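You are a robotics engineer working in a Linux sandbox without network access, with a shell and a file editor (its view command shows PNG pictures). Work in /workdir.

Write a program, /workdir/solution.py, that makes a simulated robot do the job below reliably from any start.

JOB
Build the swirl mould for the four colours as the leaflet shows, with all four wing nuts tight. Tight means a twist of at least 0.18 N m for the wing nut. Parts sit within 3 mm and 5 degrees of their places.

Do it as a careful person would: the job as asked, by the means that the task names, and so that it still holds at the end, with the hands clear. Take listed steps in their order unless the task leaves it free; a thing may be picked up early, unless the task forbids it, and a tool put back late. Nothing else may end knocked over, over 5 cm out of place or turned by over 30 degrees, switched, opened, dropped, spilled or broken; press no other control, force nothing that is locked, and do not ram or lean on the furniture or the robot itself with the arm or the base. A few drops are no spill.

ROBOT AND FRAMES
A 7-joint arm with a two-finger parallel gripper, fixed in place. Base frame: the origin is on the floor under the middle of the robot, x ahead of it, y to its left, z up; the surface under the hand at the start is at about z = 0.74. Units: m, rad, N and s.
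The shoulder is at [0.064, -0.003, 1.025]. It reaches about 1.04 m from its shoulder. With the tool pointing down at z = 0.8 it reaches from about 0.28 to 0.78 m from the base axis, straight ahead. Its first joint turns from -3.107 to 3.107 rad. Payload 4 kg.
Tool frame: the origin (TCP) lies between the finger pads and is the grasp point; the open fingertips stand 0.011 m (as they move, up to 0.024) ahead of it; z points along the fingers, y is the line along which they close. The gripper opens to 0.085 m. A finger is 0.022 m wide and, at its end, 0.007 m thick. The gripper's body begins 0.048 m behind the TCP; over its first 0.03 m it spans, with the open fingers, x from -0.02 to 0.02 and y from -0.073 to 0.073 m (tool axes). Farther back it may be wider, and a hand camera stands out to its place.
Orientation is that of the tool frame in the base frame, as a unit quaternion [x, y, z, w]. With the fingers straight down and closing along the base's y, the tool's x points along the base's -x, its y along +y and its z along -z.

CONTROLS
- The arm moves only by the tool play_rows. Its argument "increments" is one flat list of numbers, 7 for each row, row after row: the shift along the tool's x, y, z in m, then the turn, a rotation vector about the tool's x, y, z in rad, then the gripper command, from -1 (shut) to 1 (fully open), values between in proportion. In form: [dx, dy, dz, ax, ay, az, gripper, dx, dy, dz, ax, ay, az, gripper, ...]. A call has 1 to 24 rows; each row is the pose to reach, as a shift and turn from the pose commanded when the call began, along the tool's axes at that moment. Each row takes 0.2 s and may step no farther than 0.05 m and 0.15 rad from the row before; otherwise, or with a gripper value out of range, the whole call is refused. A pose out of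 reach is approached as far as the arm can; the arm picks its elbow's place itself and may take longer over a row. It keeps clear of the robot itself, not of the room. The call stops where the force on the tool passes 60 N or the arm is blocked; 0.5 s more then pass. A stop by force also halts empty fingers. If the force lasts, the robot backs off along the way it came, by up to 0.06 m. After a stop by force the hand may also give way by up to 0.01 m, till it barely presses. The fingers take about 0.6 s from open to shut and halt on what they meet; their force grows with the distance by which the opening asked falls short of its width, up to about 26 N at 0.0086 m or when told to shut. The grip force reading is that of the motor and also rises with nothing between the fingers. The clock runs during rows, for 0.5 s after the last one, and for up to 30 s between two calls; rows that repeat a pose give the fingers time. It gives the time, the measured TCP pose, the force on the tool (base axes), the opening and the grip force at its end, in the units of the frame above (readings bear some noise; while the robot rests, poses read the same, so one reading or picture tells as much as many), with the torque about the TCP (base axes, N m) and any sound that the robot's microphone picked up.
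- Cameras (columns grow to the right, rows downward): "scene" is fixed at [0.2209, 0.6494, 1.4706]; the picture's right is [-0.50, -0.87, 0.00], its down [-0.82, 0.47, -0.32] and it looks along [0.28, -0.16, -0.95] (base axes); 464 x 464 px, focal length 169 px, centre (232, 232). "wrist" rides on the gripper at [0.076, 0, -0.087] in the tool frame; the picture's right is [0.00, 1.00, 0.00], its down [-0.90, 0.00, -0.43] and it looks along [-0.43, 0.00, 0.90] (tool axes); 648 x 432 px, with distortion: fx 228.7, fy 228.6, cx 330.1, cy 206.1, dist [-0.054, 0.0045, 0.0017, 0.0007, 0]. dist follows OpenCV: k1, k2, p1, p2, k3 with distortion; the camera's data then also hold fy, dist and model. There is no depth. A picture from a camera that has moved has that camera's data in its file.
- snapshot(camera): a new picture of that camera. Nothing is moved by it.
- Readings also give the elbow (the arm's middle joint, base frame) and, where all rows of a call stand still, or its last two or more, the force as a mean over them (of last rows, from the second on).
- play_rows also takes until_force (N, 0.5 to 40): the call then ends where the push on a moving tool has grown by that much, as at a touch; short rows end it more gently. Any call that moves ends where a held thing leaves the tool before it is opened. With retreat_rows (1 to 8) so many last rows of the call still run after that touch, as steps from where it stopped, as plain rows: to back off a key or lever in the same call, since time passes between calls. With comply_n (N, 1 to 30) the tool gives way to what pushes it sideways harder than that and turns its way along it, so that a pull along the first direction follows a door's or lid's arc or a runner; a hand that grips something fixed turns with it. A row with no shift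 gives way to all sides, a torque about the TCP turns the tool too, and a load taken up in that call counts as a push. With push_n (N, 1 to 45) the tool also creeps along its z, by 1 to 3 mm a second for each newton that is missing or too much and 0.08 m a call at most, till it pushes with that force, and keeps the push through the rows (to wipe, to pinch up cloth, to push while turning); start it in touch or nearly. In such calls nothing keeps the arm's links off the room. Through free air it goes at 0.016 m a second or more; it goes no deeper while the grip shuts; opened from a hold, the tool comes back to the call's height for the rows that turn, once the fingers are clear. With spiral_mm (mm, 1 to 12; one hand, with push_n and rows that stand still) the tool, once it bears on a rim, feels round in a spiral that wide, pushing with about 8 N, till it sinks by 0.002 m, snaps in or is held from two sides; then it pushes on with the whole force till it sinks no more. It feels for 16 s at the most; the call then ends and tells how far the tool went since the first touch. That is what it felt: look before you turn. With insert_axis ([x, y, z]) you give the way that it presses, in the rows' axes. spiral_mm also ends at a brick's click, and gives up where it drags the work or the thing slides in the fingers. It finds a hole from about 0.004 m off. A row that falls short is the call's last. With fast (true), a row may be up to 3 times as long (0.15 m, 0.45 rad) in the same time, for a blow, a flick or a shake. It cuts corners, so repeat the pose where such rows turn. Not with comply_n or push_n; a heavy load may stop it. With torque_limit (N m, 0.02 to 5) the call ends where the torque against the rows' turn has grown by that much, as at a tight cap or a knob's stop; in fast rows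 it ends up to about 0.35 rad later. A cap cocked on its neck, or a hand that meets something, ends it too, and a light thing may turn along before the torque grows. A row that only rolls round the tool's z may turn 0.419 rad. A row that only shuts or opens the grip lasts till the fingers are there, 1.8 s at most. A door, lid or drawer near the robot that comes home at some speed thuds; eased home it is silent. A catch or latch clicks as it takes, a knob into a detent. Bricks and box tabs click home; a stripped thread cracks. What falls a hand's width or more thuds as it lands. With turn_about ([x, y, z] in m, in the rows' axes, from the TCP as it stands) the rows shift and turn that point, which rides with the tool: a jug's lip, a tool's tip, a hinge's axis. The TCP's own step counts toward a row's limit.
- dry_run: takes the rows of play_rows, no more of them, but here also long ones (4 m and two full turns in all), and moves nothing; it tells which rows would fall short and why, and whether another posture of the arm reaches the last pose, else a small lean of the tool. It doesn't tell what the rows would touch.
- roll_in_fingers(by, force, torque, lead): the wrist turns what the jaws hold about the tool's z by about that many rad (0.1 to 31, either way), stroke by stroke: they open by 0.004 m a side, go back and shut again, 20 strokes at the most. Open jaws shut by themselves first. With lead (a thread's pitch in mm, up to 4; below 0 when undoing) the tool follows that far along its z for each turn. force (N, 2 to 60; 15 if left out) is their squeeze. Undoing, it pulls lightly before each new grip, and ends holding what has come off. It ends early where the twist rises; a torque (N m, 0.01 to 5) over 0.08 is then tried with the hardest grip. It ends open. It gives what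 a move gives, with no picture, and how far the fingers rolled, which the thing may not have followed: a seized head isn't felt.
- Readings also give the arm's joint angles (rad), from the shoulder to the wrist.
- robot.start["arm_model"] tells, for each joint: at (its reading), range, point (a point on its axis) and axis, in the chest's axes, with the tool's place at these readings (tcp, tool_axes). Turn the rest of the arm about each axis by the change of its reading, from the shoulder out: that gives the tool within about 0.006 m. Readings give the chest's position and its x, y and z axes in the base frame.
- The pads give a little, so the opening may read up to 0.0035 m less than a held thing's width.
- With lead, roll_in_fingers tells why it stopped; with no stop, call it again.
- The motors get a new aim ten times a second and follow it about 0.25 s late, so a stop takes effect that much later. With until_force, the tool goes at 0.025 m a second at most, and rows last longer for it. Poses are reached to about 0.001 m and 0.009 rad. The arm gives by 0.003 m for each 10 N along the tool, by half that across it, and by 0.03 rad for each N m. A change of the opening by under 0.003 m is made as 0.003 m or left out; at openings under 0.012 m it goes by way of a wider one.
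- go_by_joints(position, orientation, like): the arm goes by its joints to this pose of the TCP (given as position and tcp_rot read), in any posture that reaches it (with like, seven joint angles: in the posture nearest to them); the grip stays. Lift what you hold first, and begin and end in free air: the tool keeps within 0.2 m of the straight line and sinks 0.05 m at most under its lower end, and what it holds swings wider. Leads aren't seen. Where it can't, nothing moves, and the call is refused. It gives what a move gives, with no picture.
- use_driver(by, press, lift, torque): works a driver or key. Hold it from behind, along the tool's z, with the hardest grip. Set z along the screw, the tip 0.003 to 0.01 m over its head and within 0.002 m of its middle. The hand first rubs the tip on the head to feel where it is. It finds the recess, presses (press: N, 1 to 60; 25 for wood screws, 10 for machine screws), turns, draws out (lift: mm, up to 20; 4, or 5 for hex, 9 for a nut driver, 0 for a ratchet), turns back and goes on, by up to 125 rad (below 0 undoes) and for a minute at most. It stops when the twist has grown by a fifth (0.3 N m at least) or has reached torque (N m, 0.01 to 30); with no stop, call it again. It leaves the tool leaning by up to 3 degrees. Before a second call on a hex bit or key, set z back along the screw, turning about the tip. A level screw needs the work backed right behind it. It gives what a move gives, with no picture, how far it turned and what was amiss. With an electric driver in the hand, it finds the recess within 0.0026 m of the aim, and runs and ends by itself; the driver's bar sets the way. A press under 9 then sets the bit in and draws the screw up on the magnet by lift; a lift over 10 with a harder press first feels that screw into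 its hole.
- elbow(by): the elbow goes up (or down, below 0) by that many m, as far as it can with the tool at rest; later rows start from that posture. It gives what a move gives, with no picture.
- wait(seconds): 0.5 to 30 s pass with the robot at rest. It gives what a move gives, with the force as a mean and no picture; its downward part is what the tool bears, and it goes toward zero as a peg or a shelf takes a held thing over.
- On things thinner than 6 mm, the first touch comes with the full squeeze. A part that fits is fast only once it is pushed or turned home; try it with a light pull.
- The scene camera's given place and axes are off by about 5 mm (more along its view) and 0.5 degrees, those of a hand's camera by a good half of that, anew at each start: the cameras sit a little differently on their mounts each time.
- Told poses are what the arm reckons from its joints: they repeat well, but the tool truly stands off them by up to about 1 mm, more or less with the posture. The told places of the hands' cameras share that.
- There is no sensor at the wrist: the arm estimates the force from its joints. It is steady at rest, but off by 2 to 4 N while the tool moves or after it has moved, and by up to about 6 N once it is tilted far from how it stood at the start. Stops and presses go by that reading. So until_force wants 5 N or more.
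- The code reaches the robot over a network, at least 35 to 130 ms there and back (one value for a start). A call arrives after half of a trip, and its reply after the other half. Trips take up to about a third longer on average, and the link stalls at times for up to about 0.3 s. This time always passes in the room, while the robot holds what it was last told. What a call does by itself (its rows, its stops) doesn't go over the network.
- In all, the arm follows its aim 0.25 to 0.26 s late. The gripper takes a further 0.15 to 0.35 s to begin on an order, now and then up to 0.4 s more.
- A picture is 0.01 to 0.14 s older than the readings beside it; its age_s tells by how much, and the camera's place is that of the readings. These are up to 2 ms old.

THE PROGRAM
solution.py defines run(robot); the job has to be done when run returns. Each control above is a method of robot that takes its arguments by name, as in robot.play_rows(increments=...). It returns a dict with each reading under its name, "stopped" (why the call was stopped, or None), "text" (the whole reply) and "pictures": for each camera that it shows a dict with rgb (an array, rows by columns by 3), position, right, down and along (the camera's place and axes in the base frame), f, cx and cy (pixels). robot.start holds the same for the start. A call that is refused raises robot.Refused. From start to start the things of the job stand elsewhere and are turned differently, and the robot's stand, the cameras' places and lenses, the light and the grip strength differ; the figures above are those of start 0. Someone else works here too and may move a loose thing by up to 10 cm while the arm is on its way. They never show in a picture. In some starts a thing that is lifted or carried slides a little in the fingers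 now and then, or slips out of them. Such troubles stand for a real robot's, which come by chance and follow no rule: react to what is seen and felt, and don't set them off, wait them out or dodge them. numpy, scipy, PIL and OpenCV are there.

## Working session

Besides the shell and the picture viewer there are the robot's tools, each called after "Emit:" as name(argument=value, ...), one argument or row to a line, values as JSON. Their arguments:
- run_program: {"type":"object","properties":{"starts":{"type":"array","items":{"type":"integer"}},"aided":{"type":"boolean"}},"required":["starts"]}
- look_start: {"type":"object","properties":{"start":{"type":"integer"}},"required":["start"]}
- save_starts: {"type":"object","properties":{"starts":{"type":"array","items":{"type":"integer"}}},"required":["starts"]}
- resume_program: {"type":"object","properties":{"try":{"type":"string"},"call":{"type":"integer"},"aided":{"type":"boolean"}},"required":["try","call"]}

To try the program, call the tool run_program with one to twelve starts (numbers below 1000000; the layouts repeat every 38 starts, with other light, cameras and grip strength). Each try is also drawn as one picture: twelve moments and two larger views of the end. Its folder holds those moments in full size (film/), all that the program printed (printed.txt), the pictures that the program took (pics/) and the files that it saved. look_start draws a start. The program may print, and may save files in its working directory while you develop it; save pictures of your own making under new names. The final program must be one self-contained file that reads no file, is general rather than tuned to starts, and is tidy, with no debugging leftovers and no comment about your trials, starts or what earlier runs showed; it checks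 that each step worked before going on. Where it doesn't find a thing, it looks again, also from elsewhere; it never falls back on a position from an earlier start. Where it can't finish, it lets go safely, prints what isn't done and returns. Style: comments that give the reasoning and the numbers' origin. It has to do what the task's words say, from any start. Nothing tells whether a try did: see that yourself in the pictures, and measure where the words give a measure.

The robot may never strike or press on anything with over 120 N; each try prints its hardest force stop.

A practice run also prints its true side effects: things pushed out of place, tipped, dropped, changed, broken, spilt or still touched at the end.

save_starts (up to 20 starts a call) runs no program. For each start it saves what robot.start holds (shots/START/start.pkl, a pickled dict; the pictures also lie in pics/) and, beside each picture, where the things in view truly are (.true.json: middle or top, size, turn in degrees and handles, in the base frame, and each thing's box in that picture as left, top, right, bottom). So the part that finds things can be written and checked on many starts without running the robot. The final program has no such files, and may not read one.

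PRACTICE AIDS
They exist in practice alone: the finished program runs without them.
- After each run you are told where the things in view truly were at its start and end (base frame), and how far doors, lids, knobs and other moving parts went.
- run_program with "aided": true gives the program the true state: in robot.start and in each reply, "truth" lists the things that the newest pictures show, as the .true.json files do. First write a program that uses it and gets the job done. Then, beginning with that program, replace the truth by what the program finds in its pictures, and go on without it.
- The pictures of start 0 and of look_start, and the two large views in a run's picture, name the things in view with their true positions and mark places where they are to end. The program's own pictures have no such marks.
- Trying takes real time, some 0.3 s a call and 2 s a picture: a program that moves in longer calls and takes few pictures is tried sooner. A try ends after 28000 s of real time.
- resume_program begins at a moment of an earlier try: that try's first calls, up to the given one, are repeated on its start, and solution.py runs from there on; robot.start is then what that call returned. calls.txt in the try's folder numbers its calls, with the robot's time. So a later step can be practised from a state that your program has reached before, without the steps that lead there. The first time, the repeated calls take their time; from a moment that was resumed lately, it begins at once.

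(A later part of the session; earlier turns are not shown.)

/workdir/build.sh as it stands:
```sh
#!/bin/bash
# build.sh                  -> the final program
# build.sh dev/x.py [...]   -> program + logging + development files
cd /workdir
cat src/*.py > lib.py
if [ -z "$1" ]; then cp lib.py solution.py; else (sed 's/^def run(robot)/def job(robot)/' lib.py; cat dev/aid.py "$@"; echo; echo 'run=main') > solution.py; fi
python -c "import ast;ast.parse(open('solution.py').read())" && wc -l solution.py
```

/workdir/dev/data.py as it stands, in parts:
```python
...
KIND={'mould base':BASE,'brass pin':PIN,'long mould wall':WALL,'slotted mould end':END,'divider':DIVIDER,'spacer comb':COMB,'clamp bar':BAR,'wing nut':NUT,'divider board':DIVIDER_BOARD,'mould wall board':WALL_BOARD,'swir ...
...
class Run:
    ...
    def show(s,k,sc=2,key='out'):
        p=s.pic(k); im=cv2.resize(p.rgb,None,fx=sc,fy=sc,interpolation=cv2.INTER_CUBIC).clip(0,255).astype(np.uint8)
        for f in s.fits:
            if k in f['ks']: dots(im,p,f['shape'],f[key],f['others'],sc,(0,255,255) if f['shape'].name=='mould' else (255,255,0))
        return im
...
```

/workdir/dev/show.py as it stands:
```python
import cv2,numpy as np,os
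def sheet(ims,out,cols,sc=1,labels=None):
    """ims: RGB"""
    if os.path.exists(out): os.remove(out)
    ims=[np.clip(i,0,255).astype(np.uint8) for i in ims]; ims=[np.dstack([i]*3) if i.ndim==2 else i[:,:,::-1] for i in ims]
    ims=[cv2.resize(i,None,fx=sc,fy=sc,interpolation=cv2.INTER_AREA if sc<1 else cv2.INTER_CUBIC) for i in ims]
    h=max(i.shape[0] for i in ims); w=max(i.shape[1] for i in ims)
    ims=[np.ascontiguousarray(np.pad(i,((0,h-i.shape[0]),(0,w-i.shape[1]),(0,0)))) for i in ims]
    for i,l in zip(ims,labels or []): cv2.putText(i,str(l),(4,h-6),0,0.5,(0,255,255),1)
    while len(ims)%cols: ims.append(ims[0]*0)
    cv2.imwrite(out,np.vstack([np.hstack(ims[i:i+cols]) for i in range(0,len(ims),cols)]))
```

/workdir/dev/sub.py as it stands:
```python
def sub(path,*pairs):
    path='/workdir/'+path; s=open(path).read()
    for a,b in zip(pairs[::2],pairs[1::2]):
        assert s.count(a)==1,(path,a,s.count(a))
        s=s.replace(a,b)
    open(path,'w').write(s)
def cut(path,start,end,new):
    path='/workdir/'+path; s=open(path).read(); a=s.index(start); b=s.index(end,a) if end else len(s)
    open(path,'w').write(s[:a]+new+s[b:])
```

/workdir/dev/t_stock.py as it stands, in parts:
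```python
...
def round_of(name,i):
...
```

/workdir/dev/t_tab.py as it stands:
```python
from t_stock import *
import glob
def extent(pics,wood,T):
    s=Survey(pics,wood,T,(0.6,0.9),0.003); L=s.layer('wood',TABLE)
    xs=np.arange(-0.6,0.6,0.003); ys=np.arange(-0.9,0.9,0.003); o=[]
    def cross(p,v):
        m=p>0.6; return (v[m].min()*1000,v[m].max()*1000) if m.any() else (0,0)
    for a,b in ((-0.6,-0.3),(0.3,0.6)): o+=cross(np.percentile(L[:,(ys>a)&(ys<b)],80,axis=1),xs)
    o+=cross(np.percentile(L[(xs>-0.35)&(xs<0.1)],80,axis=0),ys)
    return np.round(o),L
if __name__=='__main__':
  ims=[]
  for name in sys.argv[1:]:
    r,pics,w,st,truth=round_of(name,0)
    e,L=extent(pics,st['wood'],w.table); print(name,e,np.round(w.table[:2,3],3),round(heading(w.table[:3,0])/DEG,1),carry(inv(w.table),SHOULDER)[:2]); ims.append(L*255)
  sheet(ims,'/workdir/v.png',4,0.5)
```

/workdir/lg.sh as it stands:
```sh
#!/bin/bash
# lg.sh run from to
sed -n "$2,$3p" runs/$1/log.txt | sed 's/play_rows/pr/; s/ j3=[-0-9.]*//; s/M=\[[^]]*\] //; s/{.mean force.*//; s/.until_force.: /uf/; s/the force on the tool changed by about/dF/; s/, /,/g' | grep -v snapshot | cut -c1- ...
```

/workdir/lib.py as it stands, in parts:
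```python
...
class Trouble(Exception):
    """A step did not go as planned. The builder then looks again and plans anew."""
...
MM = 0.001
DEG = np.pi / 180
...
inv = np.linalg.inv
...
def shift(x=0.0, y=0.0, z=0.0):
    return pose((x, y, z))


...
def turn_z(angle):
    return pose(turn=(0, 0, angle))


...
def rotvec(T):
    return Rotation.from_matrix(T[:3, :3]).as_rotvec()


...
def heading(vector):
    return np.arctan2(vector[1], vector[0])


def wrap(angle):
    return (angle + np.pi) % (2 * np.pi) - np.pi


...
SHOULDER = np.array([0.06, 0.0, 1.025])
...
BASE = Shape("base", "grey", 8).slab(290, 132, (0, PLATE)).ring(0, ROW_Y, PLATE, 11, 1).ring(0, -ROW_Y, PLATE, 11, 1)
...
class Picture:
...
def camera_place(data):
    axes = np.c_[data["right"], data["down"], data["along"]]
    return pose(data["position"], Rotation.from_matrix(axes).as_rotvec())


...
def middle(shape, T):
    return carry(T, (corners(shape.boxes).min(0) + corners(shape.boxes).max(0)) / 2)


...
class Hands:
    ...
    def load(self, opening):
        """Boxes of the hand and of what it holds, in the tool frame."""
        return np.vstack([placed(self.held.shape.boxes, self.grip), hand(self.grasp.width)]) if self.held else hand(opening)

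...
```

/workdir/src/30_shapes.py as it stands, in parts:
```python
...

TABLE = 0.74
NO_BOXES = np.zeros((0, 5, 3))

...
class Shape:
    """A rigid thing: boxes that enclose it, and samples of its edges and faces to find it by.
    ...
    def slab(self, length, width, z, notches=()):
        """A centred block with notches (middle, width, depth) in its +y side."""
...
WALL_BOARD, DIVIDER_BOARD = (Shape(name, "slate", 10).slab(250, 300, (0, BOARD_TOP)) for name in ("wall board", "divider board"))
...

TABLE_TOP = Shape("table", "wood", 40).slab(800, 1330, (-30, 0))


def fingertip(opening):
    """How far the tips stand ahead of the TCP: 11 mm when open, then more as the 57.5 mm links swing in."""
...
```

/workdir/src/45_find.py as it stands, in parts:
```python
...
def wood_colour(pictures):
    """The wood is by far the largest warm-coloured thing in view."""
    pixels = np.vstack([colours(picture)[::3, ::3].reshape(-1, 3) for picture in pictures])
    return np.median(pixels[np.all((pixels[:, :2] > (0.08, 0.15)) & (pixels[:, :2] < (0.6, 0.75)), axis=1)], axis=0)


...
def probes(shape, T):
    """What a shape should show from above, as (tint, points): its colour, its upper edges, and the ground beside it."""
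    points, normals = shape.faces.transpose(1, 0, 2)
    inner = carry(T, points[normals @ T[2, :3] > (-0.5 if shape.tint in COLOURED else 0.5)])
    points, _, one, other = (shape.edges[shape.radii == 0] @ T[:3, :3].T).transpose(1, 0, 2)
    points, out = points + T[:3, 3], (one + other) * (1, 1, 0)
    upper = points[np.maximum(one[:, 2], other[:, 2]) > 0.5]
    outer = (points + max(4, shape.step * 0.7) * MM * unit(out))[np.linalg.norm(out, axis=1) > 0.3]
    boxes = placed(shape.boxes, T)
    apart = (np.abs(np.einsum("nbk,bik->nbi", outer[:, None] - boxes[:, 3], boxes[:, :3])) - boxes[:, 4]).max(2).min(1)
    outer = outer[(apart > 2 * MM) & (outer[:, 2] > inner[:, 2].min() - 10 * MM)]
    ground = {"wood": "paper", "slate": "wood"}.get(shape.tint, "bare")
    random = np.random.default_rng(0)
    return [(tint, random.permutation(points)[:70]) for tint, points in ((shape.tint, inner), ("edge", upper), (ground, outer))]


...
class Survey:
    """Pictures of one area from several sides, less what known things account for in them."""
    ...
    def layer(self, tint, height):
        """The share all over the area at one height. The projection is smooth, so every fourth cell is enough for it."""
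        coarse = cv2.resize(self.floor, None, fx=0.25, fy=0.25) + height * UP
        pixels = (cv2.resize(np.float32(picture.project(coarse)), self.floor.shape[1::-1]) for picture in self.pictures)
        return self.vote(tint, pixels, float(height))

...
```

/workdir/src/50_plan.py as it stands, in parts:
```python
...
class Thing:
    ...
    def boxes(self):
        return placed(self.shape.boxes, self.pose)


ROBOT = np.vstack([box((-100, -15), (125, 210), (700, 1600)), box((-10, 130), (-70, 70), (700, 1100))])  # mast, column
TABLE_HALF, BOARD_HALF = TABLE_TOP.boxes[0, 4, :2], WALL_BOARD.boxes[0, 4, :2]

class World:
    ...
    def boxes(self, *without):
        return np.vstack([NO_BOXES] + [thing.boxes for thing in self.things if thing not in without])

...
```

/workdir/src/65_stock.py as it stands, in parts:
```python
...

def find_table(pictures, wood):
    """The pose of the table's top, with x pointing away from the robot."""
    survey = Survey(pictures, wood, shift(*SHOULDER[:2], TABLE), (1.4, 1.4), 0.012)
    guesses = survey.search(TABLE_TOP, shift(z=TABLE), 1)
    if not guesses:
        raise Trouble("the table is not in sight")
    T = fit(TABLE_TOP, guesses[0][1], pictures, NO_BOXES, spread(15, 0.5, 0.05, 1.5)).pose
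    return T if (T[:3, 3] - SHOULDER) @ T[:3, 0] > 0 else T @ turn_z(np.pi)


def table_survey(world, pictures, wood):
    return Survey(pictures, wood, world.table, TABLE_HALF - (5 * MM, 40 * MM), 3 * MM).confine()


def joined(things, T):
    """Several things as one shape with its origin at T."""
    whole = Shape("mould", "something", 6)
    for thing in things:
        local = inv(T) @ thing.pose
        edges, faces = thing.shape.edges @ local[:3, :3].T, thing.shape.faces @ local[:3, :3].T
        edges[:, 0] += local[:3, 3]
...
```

View /workdir/v.png

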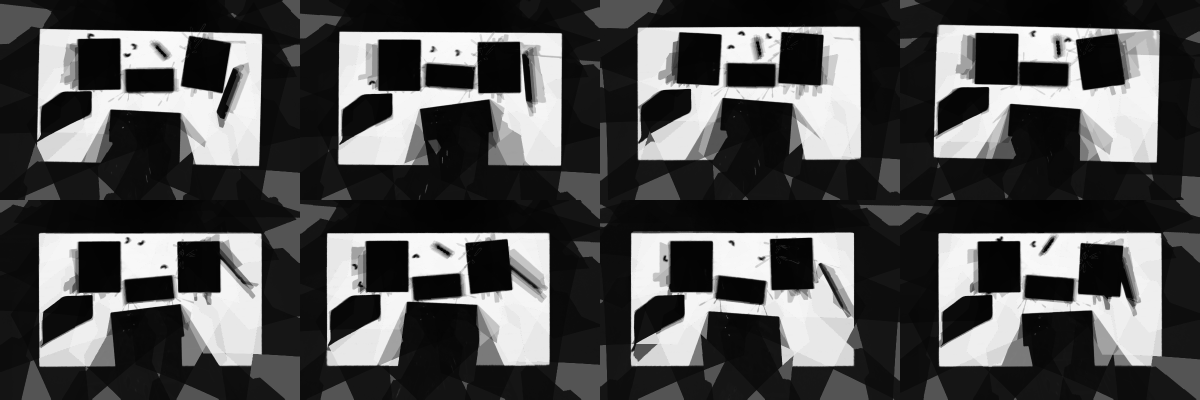

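```bash
cd /workdir/dev; cat > tmp.py <<'EOF'
from sub import *
cut('src/65_stock.py','def find_table(','def table_survey(','''def find_table(pictures, wood):
    """The pose of the table's top, with x pointing away from the robot: where its outline takes in the most wood."""
    survey = Survey(pictures, wood, shift(*SHOULDER[:2]), (1.5, 1.5), 5 * MM)
    share = survey.layer("wood", TABLE)
    gain = np.float32((share > 0.6) - 0.05 * (share < 0.2))
    centre = len(gain) // 2

    def best_place(yaw):
        turned = cv2.warpAffine(gain, cv2.getRotationMatrix2D((centre, centre), -yaw, 1), gain.shape)
        means = cv2.blur(turned, np.rint(2 * TABLE_HALF[::-1] / survey.cell).astype(int), borderType=cv2.BORDER_CONSTANT)[centre:]
        ahead, aside = np.unravel_index(means.argmax(), means.shape)
        return means.max(), survey.area @ turn_z(yaw * DEG) @ shift(ahead * survey.cell, (aside - centre) * survey.cell, TABLE)

    wooden, T = max(map(best_place, np.arange(-180, 180, 0.5)), key=lambda place: place[0])
    if wooden < 0.15:
        raise Trouble("the table is not in sight")
    return T


''')
sub('src/30_shapes.py','''

TABLE_TOP = Shape("table", "wood", 40).slab(800, 1330, (-30, 0))
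''','','TABLE = 0.74\n','TABLE, TABLE_HALF = 0.74, np.array([0.398, 0.667])\n')
sub('src/50_plan.py','TABLE_HALF, BOARD_HALF = TABLE_TOP.boxes[0, 4, :2], WALL_BOARD.boxes[0, 4, :2]','BOARD_HALF = WALL_BOARD.boxes[0, 4, :2]')
sub('src/45_find.py','''    ground = {"wood": "paper", "slate": "wood"}.get(shape.tint, "bare")''','''    ground = "wood" if shape.tint == "slate" else "bare"''')
EOF
python tmp.py; cd ..; ./build.sh dev/full.py; cd dev; cat > tmp2.py <<'EOF'
from t_tab import *
import json
def scene_pic(d): return Picture(d,shift(z=5),0.085,inv(shift(z=5))@camera_place(d))
def one(name):
    r,pics,w,st,truth=round_of(name,0)
    f=sorted(glob.glob(r.dir+'/pics/*_scene.png'))[-1]; d=json.load(open(f[:-3]+'json')); d['rgb']=cv2.imread(f)[:,:,::-1]
    ov=[scene_pic(d),r.pic(1)]; t0=time.time()
    A=find_table(ov,[wood_colour([p]) for p in ov]); B=find_table(ov+pics[:6],[wood_colour([p]) for p in ov]+[wood_colour(pics[:6])]*6)
    C=find_table(ov+pics,[wood_colour([p]) for p in ov]+[st['wood']]*12)
    g=lambda X:np.round([*(inv(C)@X)[:2,3]/MM,heading((inv(C)@X)[:3,0])/DEG])
    return name,g(A),g(B),extent(pics,st['wood'],C)[0],round(heading(C[:3,0])/DEG,1),round(time.time()-t0)
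from multiprocessing import Pool
with Pool(2) as p:
    for o in p.imap(one,[os.path.basename(x) for x in sorted(glob.glob('/workdir/runs/02[456]*'))] if (os:=__import__('os')) else 0): print(*o)
EOF
OMP_NUM_THREADS=1 python tmp2.py
```

```text
2388 solution.py
024_start41 [-25. -14.   1.] [-5.  0. -0.] [-393.  399. -393.  399. -663.  669.] 45.0 5
024_start49 [-15.   0.  -0.] [-5.  0. -0.] [-393.  399. -396.  399. -669.  663.] 45.0 5
024_start52 [  0. -13.   1.] [-0.  2.  1.] [-399.  393. -393.  393. -663.  666.] 45.0 5
024_start55 [-0. -5. -0.] [ 0.  0. -0.] [-393.  399. -393.  402. -666.  669.] 45.0 5
025_start1 [ 5. 10. -0.] [ 1.  3. -0.] [-396.  399. -393.  399. -669.  663.] 45.0 5
025_start3 [ 0. -5. -0.] [ 0.  0. -0.] [-393.  396. -393.  399. -663.  669.] 45.0 5
025_start5 [ 0. -5.  0.] [-5. -2. -0.] [-396.  399. -399.  399. -666.  666.] 0.0 5
025_start8 [ 0. -0. -0.] [ 0. -0. -0.] [-393.  399. -393.  399. -666.  669.] 45.0 5
026_start58 [-10.  -5.  -0.] [ 0. -0. -0.] [-393.  399. -393.  399. -663.  669.] 45.0 5
026_start59 [ 0. -6. -0.] [ 0. -0. -0.] [-399.  396. -399.  393. -666.  669.] 45.0 5
026_start61 [ 5. 10. -0.] [-0.  5. -0.] [-399.  393. -399.  396. -666.  669.] 45.0 5
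026_start62 [0. 5. 0.] [0. 0. 0.] [-396.  399. -393.  399. -669.  666.] 0.0 5
```

```bash
cd /workdir; ./lg.sh 026_start58 441 492 135 | grep -v -E 'fit (mould|end)'; echo; ./lg.sh 026_start58 572 680 135 | grep -v -E 'fit (mould|end)'
```

```text
   fit divider p74 n=152 s=0.81 d=[0.5,1.2,-0.7] [0.6,-0.3,0.1]
#229 pr 11 {uf7} t=401.5 p=[0.4451,0.4175,0.8621] F=[2.1,2.1,0.4] op=0.0382 ff=37.9  
   fit divider p75 n=81 s=0.84 d=[-0.3,-1.0,0.3] [-0.4,0.2,0.3]
   fit divider p75 n=81 s=0.88 d=[-0.1,-1.7,0.6] [-0.8,0.1,0.2]
#231 pr 7  t=403.5 p=[0.4442,0.4173,0.94] F=[0.4,1.5,-2.1] op=0.0382 ff=37.5  
   fit divider p76 n=155 s=0.81 d=[0.6,1.1,-0.5] [0.7,-0.4,0.1]
   fit divider p76 n=155 s=0.81 d=[0.6,1.2,-0.6] [0.7,-0.4,0.1]
#233 pr 1  t=404.4 p=[0.4468,0.4162,0.9406] F=[-0.1,0.9,-2.2] op=0.0382 ff=37.8  
#234 pr 3 {uf7} t=405.6 p=[0.4464,0.4166,0.9247] F=[0.6,0.3,1.1] op=0.0382 ff=38.1  
   fit divider p77 n=152 s=0.84 d=[0.5,1.2,-0.5] [0.7,-0.4,0.1]
   fit divider p77 n=152 s=0.83 d=[0.4,1.3,-0.6] [0.8,-0.3,0.1]
#236 pr 11 {uf7} t=408.9 p=[0.4461,0.4166,0.8624] F=[-0.5,0.5,0.0] op=0.0382 ff=37.8  
   fit divider p78 n=84 s=0.81 d=[0.1,-0.7,0.1] [-0.4,-0.0,0.1]
   fit divider p78 n=84 s=0.88 d=[0.1,-1.5,0.2] [-0.9,-0.1,0.1]
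#238 pr 7  t=410.9 p=[0.4463,0.4167,0.9396] F=[-0.8,-0.4,-1.3] op=0.0382 ff=37.6  
   fit divider p79 n=155 s=0.79 d=[0.3,2.9,-0.6] [1.8,-0.3,-0.1]
   fit divider p79 n=155 s=0.77 d=[0.2,3.0,-0.8] [1.9,-0.2,-0.1]
#240 pr 1  t=411.8 p=[0.4451,0.4167,0.94] F=[-0.6,-0.5,-1.1] op=0.0382 ff=37.6  
#241 pr 3 {uf7} t=413.0 p=[0.4457,0.4171,0.9255] F=[1.1,-0.8,2.9] op=0.0382 ff=37.9  
   fit divider p80 n=151 s=0.82 d=[0.4,2.9,-0.6] [1.7,-0.3,-0.0]
   fit divider p80 n=151 s=0.82 d=[0.3,3.0,-0.8] [1.8,-0.2,-0.0]
#243 pr 11 {uf7} t=416.2 p=[0.4457,0.4167,0.862] F=[1.4,1.1,1.6] op=0.0382 ff=38.2  
   fit divider p81 n=82 s=0.89 d=[-0.0,0.0,0.1] [0.0,0.1,0.0]
   fit divider p81 n=82 s=0.89 d=[-0.0,0.1,0.1] [0.1,0.0,0.0]
#245 pr 7  t=418.2 p=[0.4452,0.4166,0.9395] F=[-0.8,1.4,-2.4] op=0.0382 ff=37.5  
   fit divider p82 n=155 s=0.79 d=[0.3,2.7,-0.5] [1.7,-0.3,-0.0]
   fit divider p82 n=155 s=0.78 d=[0.2,2.9,-0.7] [1.8,-0.2,-0.0]
#247 pr 1  t=419.1 p=[0.4468,0.4179,0.9401] F=[1.3,0.4,-1.6] op=0.0382 ff=38.0  
#248 pr 3 {uf7} t=420.6 p=[0.4468,0.4173,0.93] F=[-0.5,2.1,-2.2] op=0.0382 ff=37.8 stopped in row 3: the force on the tool changed by a
#249 pr 1  t=421.4 p=[0.4463,0.4175,0.9398] F=[0.0,1.2,-1.5] op=0.0382 ff=38.0  
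=== TROUBLE the divider does not go in
=== BACK call 249

=== take divider lean 0 0 w 0.038 open 0.06 0.06 cost 0.07
#315 pr 10  t=561.1 p=[0.6337,-0.0031,0.9047] F=[1.4,2.7,-0.2] op=0.0601 ff=0.0  
   fit divider p108 n=154 s=0.84 d=[0.3,-0.2,-0.1] [-0.1,-0.0,0.1]
#317 pr 1  t=561.9 p=[0.6336,-0.0039,0.8805] F=[0.4,1.0,1.9] op=0.0601 ff=0.0  
#318 pr 6 {uf7} t=563.9 p=[0.6336,-0.0036,0.8441] F=[-0.1,-0.3,2.1] op=0.0601 ff=0.0  
#319 pr 5  t=566.1 p=[0.6337,-0.0036,0.8445] F=[0.3,0.1,1.4] op=0.0382 ff=37.8  
#320 pr 4  t=567.4 p=[0.6344,-0.0041,0.8799] F=[-0.6,2.2,-2.0] op=0.0382 ff=37.5  
#321 pr 21  t=572.2 p=[0.5156,0.3209,0.9473] F=[0.0,1.6,-1.0] op=0.0382 ff=37.7  
   fit divider p109 n=149 s=0.34 d=[-0.8,3.1,1.0] [2.0,0.6,-0.5]
   fit divider p109 n=149 s=0.81 d=[-0.9,3.7,-3.4] [2.6,0.5,-0.6]
#323 pr 1  t=573.1 p=[0.5156,0.3215,0.9371] F=[2.7,1.6,1.0] op=0.0382 ff=37.8  
   fit divider p110 n=153 s=0.82 d=[-0.2,-0.2,-0.2] [-0.1,0.1,-0.0]
   fit divider p110 n=153 s=0.82 d=[-0.2,-0.2,-0.3] [-0.0,0.1,-0.0]
#325 pr 3 {uf7} t=574.4 p=[0.5157,0.3211,0.922] F=[0.0,1.7,0.8] op=0.0382 ff=37.3  
   fit divider p111 n=149 s=0.73 d=[-0.4,-0.7,0.4] [-0.2,0.2,0.0]
   fit divider p111 n=149 s=0.76 d=[-0.2,-0.6,0.5] [-0.0,0.1,-0.0]
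#327 pr 11 {uf7} t=576.7 p=[0.5155,0.3219,0.8955] F=[1.0,2.9,0.8] op=0.0382 ff=38.0 stopped in row 7: the force on the tool changed by 
#328 pr 6 {uf7} t=577.8 p=[0.5165,0.3215,0.8943] F=[2.0,2.7,0.4] op=0.0382 ff=37.9 stopped in row 3: the force on the tool changed by a
#329 pr 6 {uf7} t=579.0 p=[0.5166,0.3213,0.8939] F=[0.5,1.9,1.4] op=0.0382 ff=37.8 stopped in row 3: the force on the tool changed by a
#330 pr 4  t=580.3 p=[0.5155,0.3215,0.9372] F=[1.6,1.3,-0.5] op=0.0382 ff=38.1  
   fit divider p112 n=153 s=0.77 d=[-1.2,-2.8,1.1] [-1.2,0.7,0.2]
   fit divider p112 n=153 s=0.80 d=[-1.2,-2.8,1.2] [-1.4,0.7,0.2]
#332 pr 1  t=581.2 p=[0.5164,0.3218,0.9375] F=[-0.9,-0.2,-0.2] op=0.0382 ff=38.0  
   fit divider p113 n=153 s=0.80 d=[-1.0,-2.8,1.1] [-1.2,0.7,0.2]
   fit divider p113 n=153 s=0.79 d=[-1.0,-2.9,1.1] [-1.3,0.6,0.2]
#334 pr 1  t=582.1 p=[0.5156,0.3214,0.9378] F=[0.7,1.0,-1.4] op=0.0382 ff=38.0  
#335 pr 3 {uf7} t=583.5 p=[0.5158,0.3216,0.9282] F=[0.4,0.8,2.1] op=0.0382 ff=37.4 stopped in row 3: the force on the tool changed by a
#336 pr 1  t=584.3 p=[0.5155,0.3214,0.9374] F=[1.7,2.2,-1.7] op=0.0382 ff=37.3  
   fit divider p114 n=153 s=0.79 d=[-1.0,-2.8,1.1] [-1.2,0.7,0.2]
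   fit divider p114 n=153 s=0.79 d=[-1.0,-2.9,1.2] [-1.3,0.6,0.2]
#338 pr 1  t=585.2 p=[0.5147,0.3225,0.937] F=[1.2,1.1,-0.4] op=0.0382 ff=37.9  
#339 pr 3 {uf7} t=586.8 p=[0.5152,0.3221,0.9263] F=[0.1,-1.0,0.7] op=0.0382 ff=37.7 stopped in row 3: the force on the tool changed by 
#340 pr 1  t=587.5 p=[0.5145,0.3226,0.9356] F=[0.0,2.0,-1.6] op=0.0382 ff=37.6  
   fit divider p115 n=153 s=0.78 d=[-1.2,-2.9,1.2] [-1.3,0.8,0.2]
   fit divider p115 n=153 s=0.79 d=[-1.2,-3.0,1.2] [-1.3,0.8,0.2]
#342 pr 1  t=588.5 p=[0.5172,0.3211,0.9369] F=[0.3,1.3,-1.9] op=0.0382 ff=37.4  
   fit divider p116 n=153 s=0.78 d=[-1.3,-3.0,1.2] [-1.3,0.8,0.2]
   fit divider p116 n=153 s=0.79 d=[-1.3,-3.0,1.3] [-1.4,0.8,0.2]
#344 pr 1  t=589.4 p=[0.5167,0.3212,0.9368] F=[0.2,1.3,-1.1] op=0.0382 ff=37.9  
#345 pr 3 {uf7} t=590.7 p=[0.5169,0.3211,0.929] F=[2.0,1.0,2.2] op=0.0382 ff=38.2 stopped in row 3: the force on the tool changed by as
#346 pr 1  t=591.5 p=[0.5165,0.3211,0.9373] F=[2.5,0.1,-1.3] op=0.0382 ff=38.3  
   fit divider p117 n=153 s=0.76 d=[-1.3,-3.0,1.3] [-1.3,0.8,0.2]
   fit divider p117 n=153 s=0.82 d=[-1.4,-3.1,1.4] [-1.5,0.9,0.2]
#348 pr 1  t=592.4 p=[0.5156,0.3213,0.9376] F=[1.1,1.4,-1.4] op=0.0382 ff=37.6  
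#349 pr 3 {uf7} t=593.9 p=[0.5162,0.3213,0.9263] F=[0.9,-0.1,0.2] op=0.0382 ff=38.0 stopped in row 3: the force on the tool changed by 
#350 pr 1  t=594.7 p=[0.5159,0.3207,0.9356] F=[2.8,1.2,-0.6] op=0.0382 ff=38.4  
   fit divider p118 n=153 s=0.80 d=[-1.2,-3.0,1.3] [-1.3,0.8,0.2]
   fit divider p118 n=153 s=0.81 d=[-1.4,-3.0,1.5] [-1.5,0.9,0.3]
#352 pr 1  t=595.6 p=[0.517,0.3232,0.937] F=[2.1,1.1,-0.7] op=0.0382 ff=38.0  
   fit divider p119 n=153 s=0.79 d=[-1.3,-3.0,1.3] [-1.3,0.8,0.2]
   fit divider p119 n=153 s=0.80 d=[-1.4,-3.0,1.5] [-1.4,0.9,0.2]
#354 pr 3 {uf7} t=597.2 p=[0.5172,0.3237,0.9278] F=[0.3,-0.8,1.0] op=0.0382 ff=37.4 stopped in row 3: the force on the tool changed by 
#355 pr 1  t=598.0 p=[0.517,0.3233,0.9362] F=[2.0,0.4,-2.1] op=0.0382 ff=37.8  
=== TROUBLE the divider does not go in
=== BACK call 355
#356 pr 2  t=598.9 p=[0.517,0.3235,0.9595] F=[-0.2,0.5,-1.8] op=0.0382 ff=37.9  
=== ROUND call 356
```

```bash
cd /workdir/dev; cat > t_held2.py <<'EOF'
from data import *
r=Run(sys.argv[1]); name=sys.argv[2]; ks=range(int(sys.argv[3]),int(sys.argv[4])+1)
for k in ks:
    F=[f for f in r.fits if f['k']==k]; H=[f for f in F if f['shape'].name==name]; M=[f for f in F if f['shape'].name=='mould']
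    tb=[t for t in r.truth[k] if t['name']=='mould base']; 
    if not H: continue
    h=H[0] if len(H)<2 or H[1]['support']<=H[0]['support']+0.06 else H[1]
    sh=h['shape']; m=middle(sh,h['out']); t=min([t for t in r.truth[k] if KIND.get(t['name']) is sh],key=lambda t:np.linalg.norm(m-t['centre']))
    if M: B=M[0]['out']
    R=B[:3,:3]; L=inv(B)@h['out']
    o=f"p{k} est {(L[:3,3]/MM).round(1)} rot {(rotvec(L@turn_z(np.pi*(L[0,0]<0)))/DEG).round(1)} err {((m-t['centre'])@R/MM).round(1)} tilt {t['tilt']} yawerr {wrap(heading(h['out'][:3,0])-t['yaw']*DEG)/DEG:.1f}"
    if tb and M: o+=f" base err {((middle(BASE,B)-tb[0]['centre'])@R/MM).round(1)}"
    print(o)
EOF
OMP_NUM_THREADS=1 python t_held2.py 026_start58 divider 69 82;  OMP_NUM_THREADS=1 python t_held2.py 026_start58 divider 109 119; OMP_NUM_THREADS=1 python -c "
from data import *
r=Run('026_start58'); print([t for t in r.truth[112] if t['name']=='divider'][0])
sheet([r.show(k)[100:800] for k in (111,116)],'/workdir/v.png',1,1)"
```

```text
p69 est [ -0.3 -20.9 105.1] rot [0.2 0.4 0.2] err [ 0.6  0.9 -1.2] tilt 0 yawerr -0.0 base err [-0.1 -0.7  0.7]
p70 est [ -0.4 -22.2  96.9] rot [ 0.2  0.2 -0.4] err [ 0.2  0.5 -1.2] tilt 0 yawerr 0.6 base err [ 0.3 -0.5 -0.1]
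p71 est [  0.5 -21.2  97.1] rot [ 0.4  0.1 -0.3] err [ 0.8  0.2 -1.3] tilt 0 yawerr 0.6 base err [ 0.3 -0.3 -0.4]
p72 est [  0.3 -20.7  97. ] rot [ 0.9 -0.1 -0.3] err [ 1.6  0.7 -1. ] tilt 1 yawerr 0.6 base err [ 0.6 -0.5  0. ]
p73 est [  1.3 -21.1  97.4] rot [ 0.1 -0.1 -0.3] err [ 0.7  0.7 -1.4] tilt 1 yawerr 0.6 base err [ 0.2 -0.7  0.2]
p74 est [  1.5 -21.2  81.3] rot [ 0.1 -0.1 -0.3] err [ 0.9  0.7 -1.5] tilt 1 yawerr 0.6
p75 est [  0.4 -23.1  19.6] rot [-1.   0.6 -0.2] err [ 0.3 -0.3 -0.2] tilt 0 yawerr 0.7
p76 est [  1.6 -20.5  96.5] rot [ 0.2 -0.2 -0.3] err [ 0.7  0.9 -1.3] tilt 1 yawerr 0.6 base err [ 0.6 -0.5  0.2]
p77 est [ -0.6 -21.3  81.2] rot [ 0.2 -0.1 -0.3] err [ 0.7  0.5 -1.6] tilt 1 yawerr 0.6
p78 est [ -0.9 -23.8  19.7] rot [-1.4  0.3 -0.2] err [ 0.7 -0.5 -1.1] tilt 0 yawerr 0.7
p79 est [ -0.3 -21.   96.2] rot [ 0.4 -0.1 -0.3] err [ 0.8  0.6 -1.6] tilt 1 yawerr 0.6 base err [ 0.4 -0.7  0.2]
p80 est [  0.5 -21.   82. ] rot [ 0.3 -0.1 -0.2] err [ 0.8  0.1 -0.7] tilt 1 yawerr 0.6
p81 est [ -0.6 -23.3  19.5] rot [-1.4  0.5 -0.3] err [ 0.9 -0.2 -0.3] tilt 0 yawerr 0.6
p82 est [  0.7 -20.5  96.3] rot [ 0.3 -0.1 -0.2] err [ 0.8  0.8 -0.6] tilt 0 yawerr 0.5 base err [ 0.2 -0.4  0.1]
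p109 est [  0.1  -5.  107.2] rot [-2.5 -0.3 -1. ] err [-0.2  0.7 -1. ] tilt 3 yawerr -0.1 base err [ 0.5  0.1 -0.1]
p110 est [-0.1  0.1 96. ] rot [ 0.2  0.1 -0.5] err [-0.2  0.4 -0.9] tilt 1 yawerr -0.6 base err [ 0.4 -0.3  0.1]
p111 est [ 0.1  0.7 81.7] rot [ 0.2 -0.2 -0.5] err [-0.3  1.  -1.2] tilt 0 yawerr -0.6
p112 est [ 1.6  2.6 97.6] rot [ 1.2 -0.7 -0.2] err [-0.2  1.3 -1.3] tilt 1 yawerr -0.4 base err [ 0.2 -0.3  0.1]
p113 est [-0.2 -1.2 97.2] rot [ 0.1  0.1 -0.8] err [-0.6  1.1 -1.8] tilt 0 yawerr -0.1 base err [0.1 0.3 0. ]
p114 est [ 0.1 -0.2 97.2] rot [-0.   0.  -0.9] err [-0.3  0.5 -1.8] tilt 0 yawerr -0.1 base err [ 0.4 -0.1  0.1]
p115 est [ 1.2 -0.  95. ] rot [ 0.3  0.4 -0.8] err [ 0.2  1.4 -2.1] tilt 1 yawerr 0.1 base err [ 0.1  0.2 -0. ]
p116 est [-1.4 -0.7 96.1] rot [ 0.   0.1 -0.6] err [ 0.5  0.8 -1.4] tilt 0 yawerr -0.4 base err [0.4 0.1 0.5]
p117 est [-0.6 -0.3 96.8] rot [-0.1 -0.1 -0.3] err [-0.4  1.2 -1.8] tilt 0 yawerr -0.4 base err [ 0.2 -0.1  0.3]
p118 est [-1.   1.  95.1] rot [ 0.3  0.3 -0.2] err [-0.6  0.9 -1.8] tilt 0 yawerr -0.4 base err [0.1 0.  0.1]
p119 est [ 0.2 -1.5 96.3] rot [ 0.2  0.3 -0.2] err [-1.   1.2 -1.4] tilt 0 yawerr -0.4 base err [-0.1  0.1  0.3]
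{'name': 'divider', 'centre': [0.478, 0.414, 0.832], 'size': [0.216, 0.003, 0.096], 'yaw': -150.0, 'tilt': 98, 'foot_top_z': [0.756, 0.908]}
```

View /workdir/v.png

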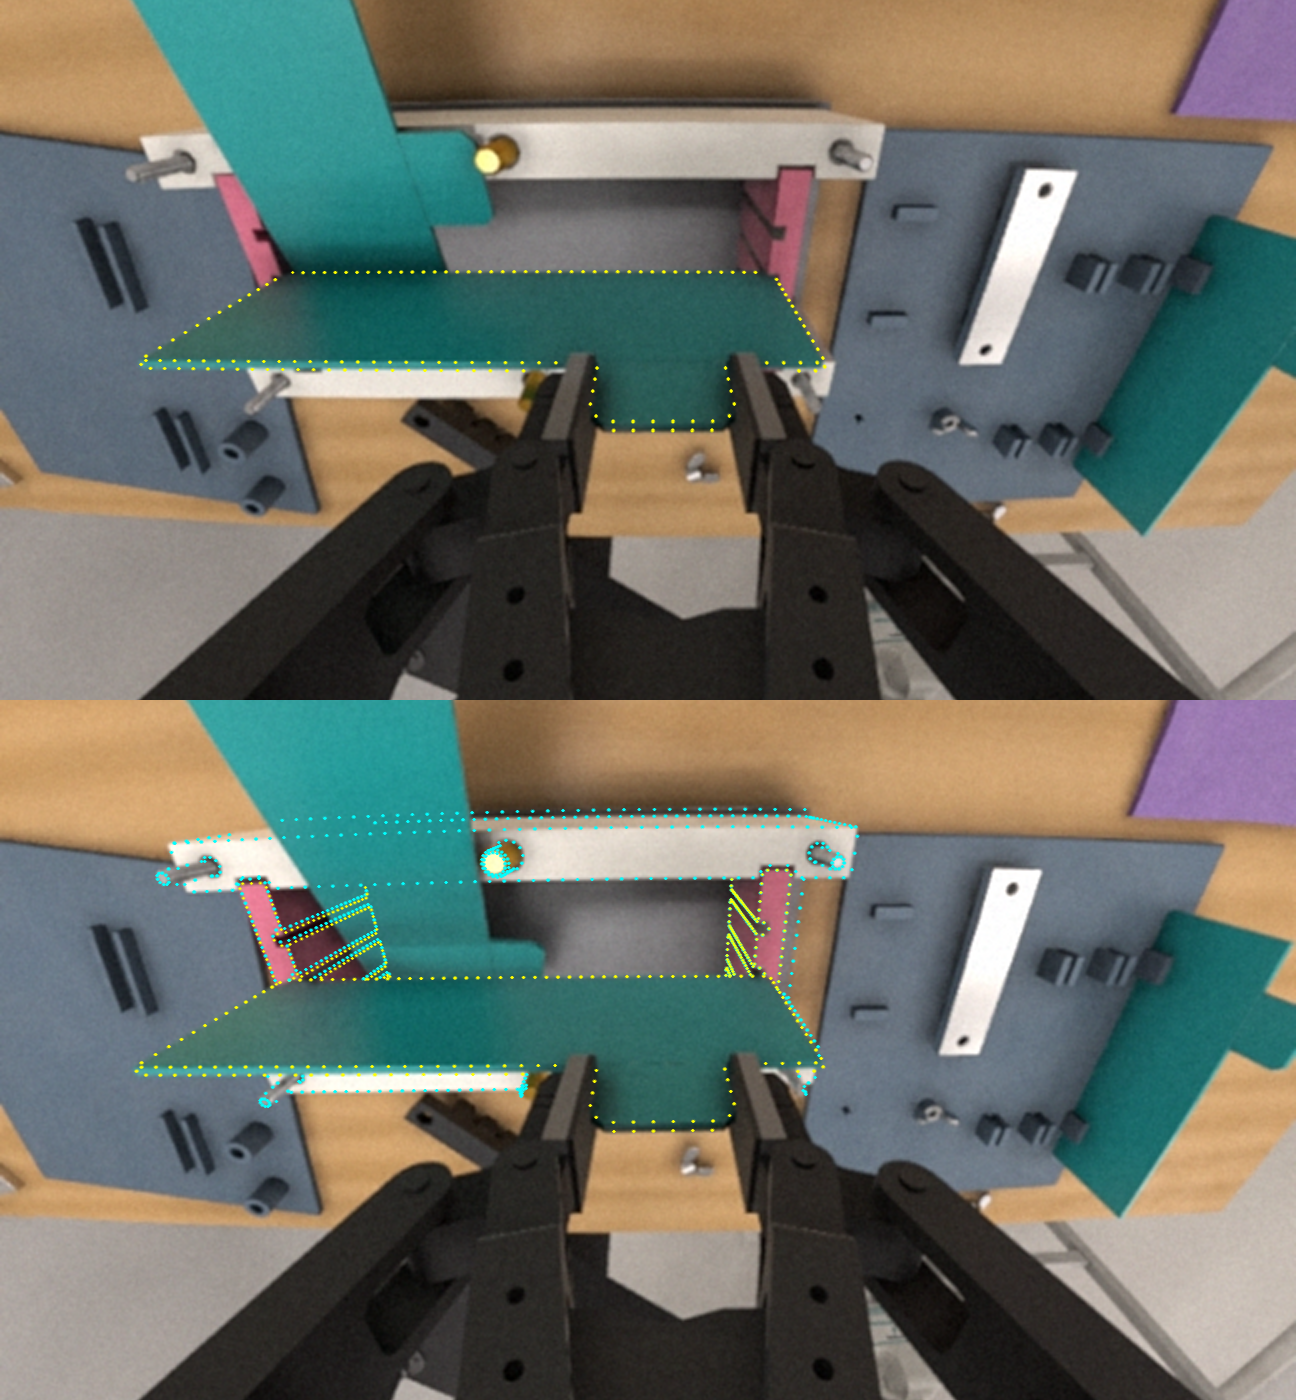

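```bash
cd /workdir; ./lg.sh 026_start58 493 519 135 | grep -v -E 'fit (mould|end)'; echo; ./lg.sh 026_start61 38 45 200; echo;  ./lg.sh 026_start62 46 63 150; echo; ./lg.sh 026_start62 716 728 150;  ./lg.sh 026_start62 772 781 150; echo; ./lg.sh 026_start62 1114 1145 150 | grep -v -E 'fit (mould|end)';  ./lg.sh 026_start62 1187 1200 150
```

```text
#250 pr 2  t=422.3 p=[0.4467,0.418,0.96] F=[0.7,1.5,-0.9] op=0.0382 ff=37.2  
=== ROUND call 250
#251 pr 24  t=427.7 p=[0.4795,0.0098,1.0508] F=[2.6,3.7,-1.4] op=0.0382 ff=38.3  
#252 pr 2  t=428.6 p=[0.4797,0.0103,1.0505] F=[2.7,3.7,-1.4] op=0.0382 ff=38.5  
#253 elbow 0 {'by': 0.2} t=429.5 p=[0.4797,0.0103,1.0506] F=[2.7,3.7,-1.3] op=0.0382 ff=37.3  {'out of reach,approached as far as the a
#255 pr 9  t=431.9 p=[0.4485,0.1573,1.0499] F=[-0.8,-3.3,-0.5] op=0.0382 ff=37.7  
#257 pr 9  t=434.3 p=[0.3672,0.2857,1.0506] F=[1.1,1.6,-1.4] op=0.0382 ff=37.6  
#259 pr 9  t=436.7 p=[0.2452,0.3756,1.0508] F=[2.0,0.7,-1.3] op=0.0382 ff=37.9  
#261 pr 9  t=439.1 p=[0.1003,0.4172,1.0509] F=[1.7,2.3,-0.5] op=0.0382 ff=37.7  
#263 pr 6  t=440.9 p=[0.0498,0.4194,1.0503] F=[0.7,0.7,-0.4] op=0.0382 ff=37.9  
#265 pr 24  t=446.4 p=[0.0456,0.5858,1.0589] F=[2.5,-1.2,-0.8] op=0.0382 ff=38.2  
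#266 pr 10  t=448.9 p=[0.0439,0.62,1.0499] F=[0.1,-0.6,-0.7] op=0.0374 ff=37.8  
#267 elbow 0 {'by': 0.2} t=450.5 p=[0.0442,0.6196,1.0506] F=[0.5,0.5,1.1] op=0.0374 ff=37.9  {'out of reach,approached as far as the ar
#269 pr 7  t=452.5 p=[0.1204,0.6166,1.0499] F=[0.3,0.1,0.4] op=0.0374 ff=38.1  
#271 pr 11  t=455.3 p=[0.3353,0.5558,1.0488] F=[0.4,1.8,-0.9] op=0.0374 ff=38.1  
#273 pr 11  t=457.7 p=[0.5141,0.4236,1.0504] F=[-0.4,2.8,0.2] op=0.0 ff=28.8 stopped in row 10: the held thing left the tool; the comma
=== TROUBLE the arm did not get where it should (stopped in row 10: the held thing left the tool; the commanded pose is now the measure
=== BACK call 273

#36 pr 11  t=50.9 p=[0.6725,-0.086,1.0499] F=[-1.6,-0.3,1.9] op=0.0852 ff=0.1  
=== STOCK nut:3
=== STEP call 37 t=50.9 built 1
#38 pr 24  t=86.3 p=[0.317,0.4873,0.8949] F=[-1.4,-0.2,0.1] op=0.0852 ff=0.1  
#39 pr 4  t=87.7 p=[0.2723,0.4991,0.8776] F=[-0.4,1.9,-0.3] op=0.0852 ff=0.0  
=== TROUBLE the arm did not get where it should (it fell short)
=== BACK call 39

#39 pr 14  t=94.2 p=[0.5168,-0.2408,0.8405] F=[0.5,-0.7,-0.7] op=0.052 ff=0.0  
   fit bar p16 n=112 s=0.87 d=[0.5,-0.0,-0.0] [0.0,-0.0,0.0]
#41 pr 1  t=95.1 p=[0.5159,-0.2412,0.816] F=[-0.3,-1.1,-0.3] op=0.0525 ff=0.0  
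#42 pr 6 {uf7} t=97.1 p=[0.5156,-0.2401,0.7806] F=[-0.1,-0.4,0.0] op=0.052 ff=0.1  
#43 pr 5  t=99.1 p=[0.5157,-0.2403,0.7808] F=[-0.1,-0.2,0.0] op=0.0301 ff=34.6  
#44 pr 4  t=100.5 p=[0.5157,-0.2406,0.8157] F=[1.4,0.5,-1.9] op=0.0301 ff=34.8  
=== set_down [315.5,475.7,740.0] [-0.0,-0.0,-90.0]
#45 pr 24  t=105.8 p=[0.3997,0.4162,0.8996] F=[0.1,-0.4,-0.4] op=0.0301 ff=35.0  
#46 pr 8  t=108.0 p=[0.3154,0.4763,0.8002] F=[-0.1,-0.7,-0.9] op=0.0301 ff=34.6  
#47 elbow 0 {'by': 0.2} t=109.8 p=[0.3157,0.4761,0.8007] F=[0.3,-0.3,0.3] op=0.0301 ff=34.6  {'out of reach,approached as far as the arm can': 'row 1'
   fit bar p17 n=114 s=0.29 d=[-0.3,0.2,-0.8] [0.0,0.0,-0.1]
   fit bar p17 n=114 s=0.73 d=[0.8,-0.1,-5.7] [-0.0,-0.3,0.0]
#49 pr 1  t=110.7 p=[0.3153,0.4769,0.78] F=[0.3,-0.9,-0.4] op=0.0301 ff=34.7  
#50 pr 2 {uf7} t=112.0 p=[0.3165,0.4797,0.7765] F=[0.9,-0.5,-0.7] op=0.0 ff=27.2 stopped in row 2: the held thing left the tool; the commanded pose is
=== TROUBLE the bar slipped out of the fingers
=== BACK call 50

=== take bar lean 0 0 w 0.03 open 0.052 0.052 cost 0.0
#365 pr 24  t=656.1 p=[0.3151,0.4767,0.8552] F=[-0.7,0.2,0.3] op=0.052 ff=0.1  
#366 pr 1  t=656.9 p=[0.3159,0.4764,0.8254] F=[0.2,-2.4,1.3] op=0.052 ff=0.1  
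   fit bar p124 n=112 s=0.88 d=[0.5,-0.0,-0.1] [0.0,0.0,-0.0]
#368 pr 1  t=657.7 p=[0.3151,0.4767,0.7992] F=[0.5,0.5,0.8] op=0.052 ff=0.1  
#369 pr 6 {uf7} t=659.7 p=[0.3154,0.4761,0.7646] F=[0.3,-0.1,1.3] op=0.052 ff=0.1  
#370 pr 5  t=661.7 p=[0.3154,0.4761,0.7646] F=[0.3,0.0,1.3] op=0.0371 ff=0.0  
#371 pr 3 {uf7} t=663.2 p=[0.3156,0.4762,0.7634] F=[0.2,-0.6,2.5] op=0.0371 ff=0.1 stopped in row 3: the force on the tool changed by as much as was a
#372 pr 1  t=663.9 p=[0.3158,0.4763,0.7634] F=[0.4,-0.6,2.2] op=0.0371 ff=0.1  
#373 pr 5  t=665.9 p=[0.3159,0.4761,0.7644] F=[1.1,-0.6,3.1] op=0.0 ff=26.7  
=== TROUBLE the fingers missed the bar
=== BACK call 373
=== take bar lean 0 0 w 0.03 open 0.052 0.052 cost 0.24
#412 pr 15  t=755.5 p=[0.376,0.5297,0.8255] F=[0.4,-0.7,0.5] op=0.0525 ff=0.0  
#413 elbow 0 {'by': 0.2} t=756.9 p=[0.376,0.5292,0.8254] F=[0.7,0.5,-0.8] op=0.0525 ff=0.1  {'out of reach,approached as far as the arm can': 'row 1'}
   fit bar p139 n=112 s=0.88 d=[0.2,0.2,-0.1] [-0.0,0.0,0.0]
#415 pr 1  t=757.9 p=[0.3761,0.5298,0.8] F=[0.0,-0.7,0.8] op=0.0525 ff=0.0  
#416 pr 6 {uf7} t=759.9 p=[0.3753,0.5297,0.7646] F=[-0.2,-0.3,1.5] op=0.0525 ff=0.2  
#417 pr 5  t=761.9 p=[0.3753,0.5297,0.7649] F=[-0.2,-0.3,1.5] op=0.0371 ff=0.0  
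#418 pr 3 {uf7} t=763.4 p=[0.3759,0.5301,0.7635] F=[-0.6,0.1,1.8] op=0.0371 ff=0.0 stopped in row 3: the force on the tool changed by as much as was a
#419 pr 1  t=764.2 p=[0.3759,0.5302,0.7635] F=[-0.4,0.2,1.6] op=0.0371 ff=0.1  

#625 pr 24  t=1228.2 p=[0.4117,-0.2588,0.8343] F=[1.0,0.0,1.1] op=0.0432 ff=0.0  
#626 elbow 0 {'by': 0.2} t=1229.5 p=[0.4119,-0.2588,0.8348] F=[0.5,0.6,0.2] op=0.0432 ff=0.0  {'out of reach,approached as far as the arm can': 'row 1
   fit nut p170 n=108 s=0.82 d=[0.9,-0.2,0.2] [0.0,0.0,0.0]
#628 pr 1  t=1230.4 p=[0.4115,-0.2578,0.8091] F=[0.9,-0.1,1.7] op=0.0432 ff=0.1  
#629 pr 6 {uf7} t=1232.4 p=[0.4108,-0.2579,0.7739] F=[0.3,0.5,0.8] op=0.0432 ff=0.0  
#630 pr 5  t=1234.4 p=[0.4106,-0.2577,0.7738] F=[0.8,0.5,1.2] op=0.0195 ff=34.8  
#631 pr 4  t=1235.7 p=[0.4102,-0.2579,0.8091] F=[1.5,-0.4,-0.5] op=0.0195 ff=34.9  
=== set_down [461.7,346.0,755.3] [52.4,90.7,90.7]
#632 pr 24  t=1241.1 p=[0.4692,0.3531,0.9013] F=[1.2,-1.4,0.1] op=0.0195 ff=34.5  
#633 pr 4  t=1242.5 p=[0.4691,0.3537,0.8097] F=[0.5,-0.2,0.4] op=0.0195 ff=34.4  
   fit nut p171 n=87 s=0.72 d=[0.3,0.9,0.1] [3.7,0.8,-1.8]
   fit nut p171 n=87 s=0.70 d=[0.3,1.3,0.1] [3.8,0.5,-2.2]
#635 pr 1  t=1243.5 p=[0.4683,0.3518,0.7842] F=[0.1,-1.6,0.8] op=0.0195 ff=35.1  
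#636 pr 2 {uf7} t=1244.5 p=[0.469,0.3521,0.7748] F=[-0.2,-2.6,7.7] op=0.0195 ff=34.9  
#637 pr 5  t=1246.9 p=[0.4689,0.3522,0.7749] F=[1.2,-1.3,1.3] op=0.0429 ff=0.0  
#638 pr 4  t=1248.3 p=[0.4612,0.3573,0.8313] F=[0.8,1.3,-1.4] op=0.0429 ff=0.0  
=== STEP call 638 t=1248.3 built 15
#639 pr 10  t=1251.3 p=[0.471,0.3506,0.8238] F=[-1.4,0.2,1.5] op=0.0851 ff=0.0  
#641 pr 24  t=1256.8 p=[0.4705,0.3509,0.8235] F=[0.4,-0.6,0.5] op=0.0851 ff=0.2  
#642 pr 2  t=1257.7 p=[0.4707,0.3506,0.824] F=[0.2,-1.0,1.8] op=0.0851 ff=0.1  
   fit nut p172 n=262 s=0.45 d=[0.2,1.2,-0.5] [4.7,-0.2,-1.2]
=== holds nut 162 err=[1.8,1.1,1.1] tilt 117/106 yaw 118.0/109.8
=== take nut lean 16 90 w 0.0346 open 0.0566 0.0566 cost 4.03
#644 pr 23  t=1263.7 p=[0.494,0.3622,0.8319] F=[0.6,-0.3,1.7] op=0.0563 ff=0.0  
   fit nut p174 n=153 s=0.48 d=[-1.8,-0.3,-1.0] [-0.1,3.2,-0.9]
=== TROUBLE the nut is not where it was
=== BACK call 645
=== take nut lean 16 10 w 0.0346 open 0.0566 0.0566 cost 1.24
#682 pr 18  t=1344.1 p=[0.4929,0.3619,0.8314] F=[1.3,-0.7,2.1] op=0.0563 ff=0.0  
   fit nut p189 n=151 s=0.68 d=[-0.0,0.5,-1.0] [-0.0,0.0,0.0]
#684 pr 1  t=1344.9 p=[0.4866,0.3583,0.8082] F=[0.8,-2.3,0.9] op=0.0563 ff=0.0  
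#685 pr 6 {uf7} t=1347.0 p=[0.4774,0.3534,0.7723] F=[1.9,-3.4,1.0] op=0.0563 ff=0.0  
#686 pr 5  t=1348.9 p=[0.4774,0.3533,0.7731] F=[0.9,-2.7,1.2] op=0.0413 ff=0.1  
#687 pr 3 {uf7} t=1350.2 p=[0.4776,0.3538,0.7731] F=[0.4,-1.9,1.6] op=0.0413 ff=0.1 stopped in row 3: the force on the tool changed by as much as was 
#688 pr 1  t=1351.0 p=[0.4766,0.3532,0.7732] F=[0.7,-2.0,2.3] op=0.0413 ff=0.1  
#689 pr 5  t=1353.1 p=[0.477,0.3533,0.7739] F=[1.9,-0.6,5.0] op=0.0347 ff=34.6  
#690 pr 4  t=1354.5 p=[0.477,0.3533,0.8084] F=[1.5,-0.7,0.5] op=0.0347 ff=34.8  
=== set_down [359.6,451.5,747.3] [-41.8,100.8,-100.8]
#691 pr 21  t=1355.5 p=[0.4769,0.3531,0.9012] F=[1.8,-0.6,1.5] op=0.0 ff=18.6 stopped in row 4: the held thing left the tool; the commanded pose is no
=== TROUBLE the arm did not get where it should (stopped in row 4: the held thing left the tool; the commanded pose is now the measured one)
```

```bash
cd /workdir; sed -n 37,41p runs/026_start61/calls.txt | cut -c1-700; ./lg.sh 026_start61 77 86 200; grep -h "^#3[89] " runs/026_start61/log.txt | cut -c1-400
```

```text
37 50.9 s snapshot
38 86.3 s play_rows
39 87.7 s play_rows
40 89.4 s play_rows
41 92.2 s play_rows
=== STEP call 68 t=129.1 built 1
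#69 pr 11  t=161.9 p=[0.2258,0.5467,0.8768] F=[-1.4,1.7,1.8] op=0.0852 ff=0.0  
#71 pr 24  t=167.4 p=[0.2253,0.5457,0.8775] F=[-3.0,1.6,0.2] op=0.0852 ff=0.0  
#72 pr 2  t=168.3 p=[0.2261,0.5461,0.8781] F=[-2.5,0.3,1.3] op=0.0852 ff=0.1  
   fit wall p26 n=394 s=0.79 d=[-0.0,0.0,0.0] [0.0,-0.0,-0.0]
   fit grooves p26 n=237 s=0.57 d=[0.1,-0.3,0.1] [-0.0,-0.1,-0.0]
   fit grooves p26 n=140 s=0.04 d=[-0.0,0.1,0.0] [0.0,0.0,-0.0]
=== holds wall 39 err=[0.9,-0.4,0.0] tilt 0/0 yaw 41.0/41.1
#38 play_rows 24  t=86.3 p=[0.317, 0.4873, 0.8949] F=[-1.4, -0.2, 0.1] M=[0.04, -0.32, -0.19] op=0.0852 ff=0.1 j3=-0.009  
#39 play_rows 4  t=87.7 p=[0.2723, 0.4991, 0.8776] F=[-0.4, 1.9, -0.3] M=[-0.3, -0.19, -0.07] op=0.0852 ff=0.0 j3=-0.033  
```

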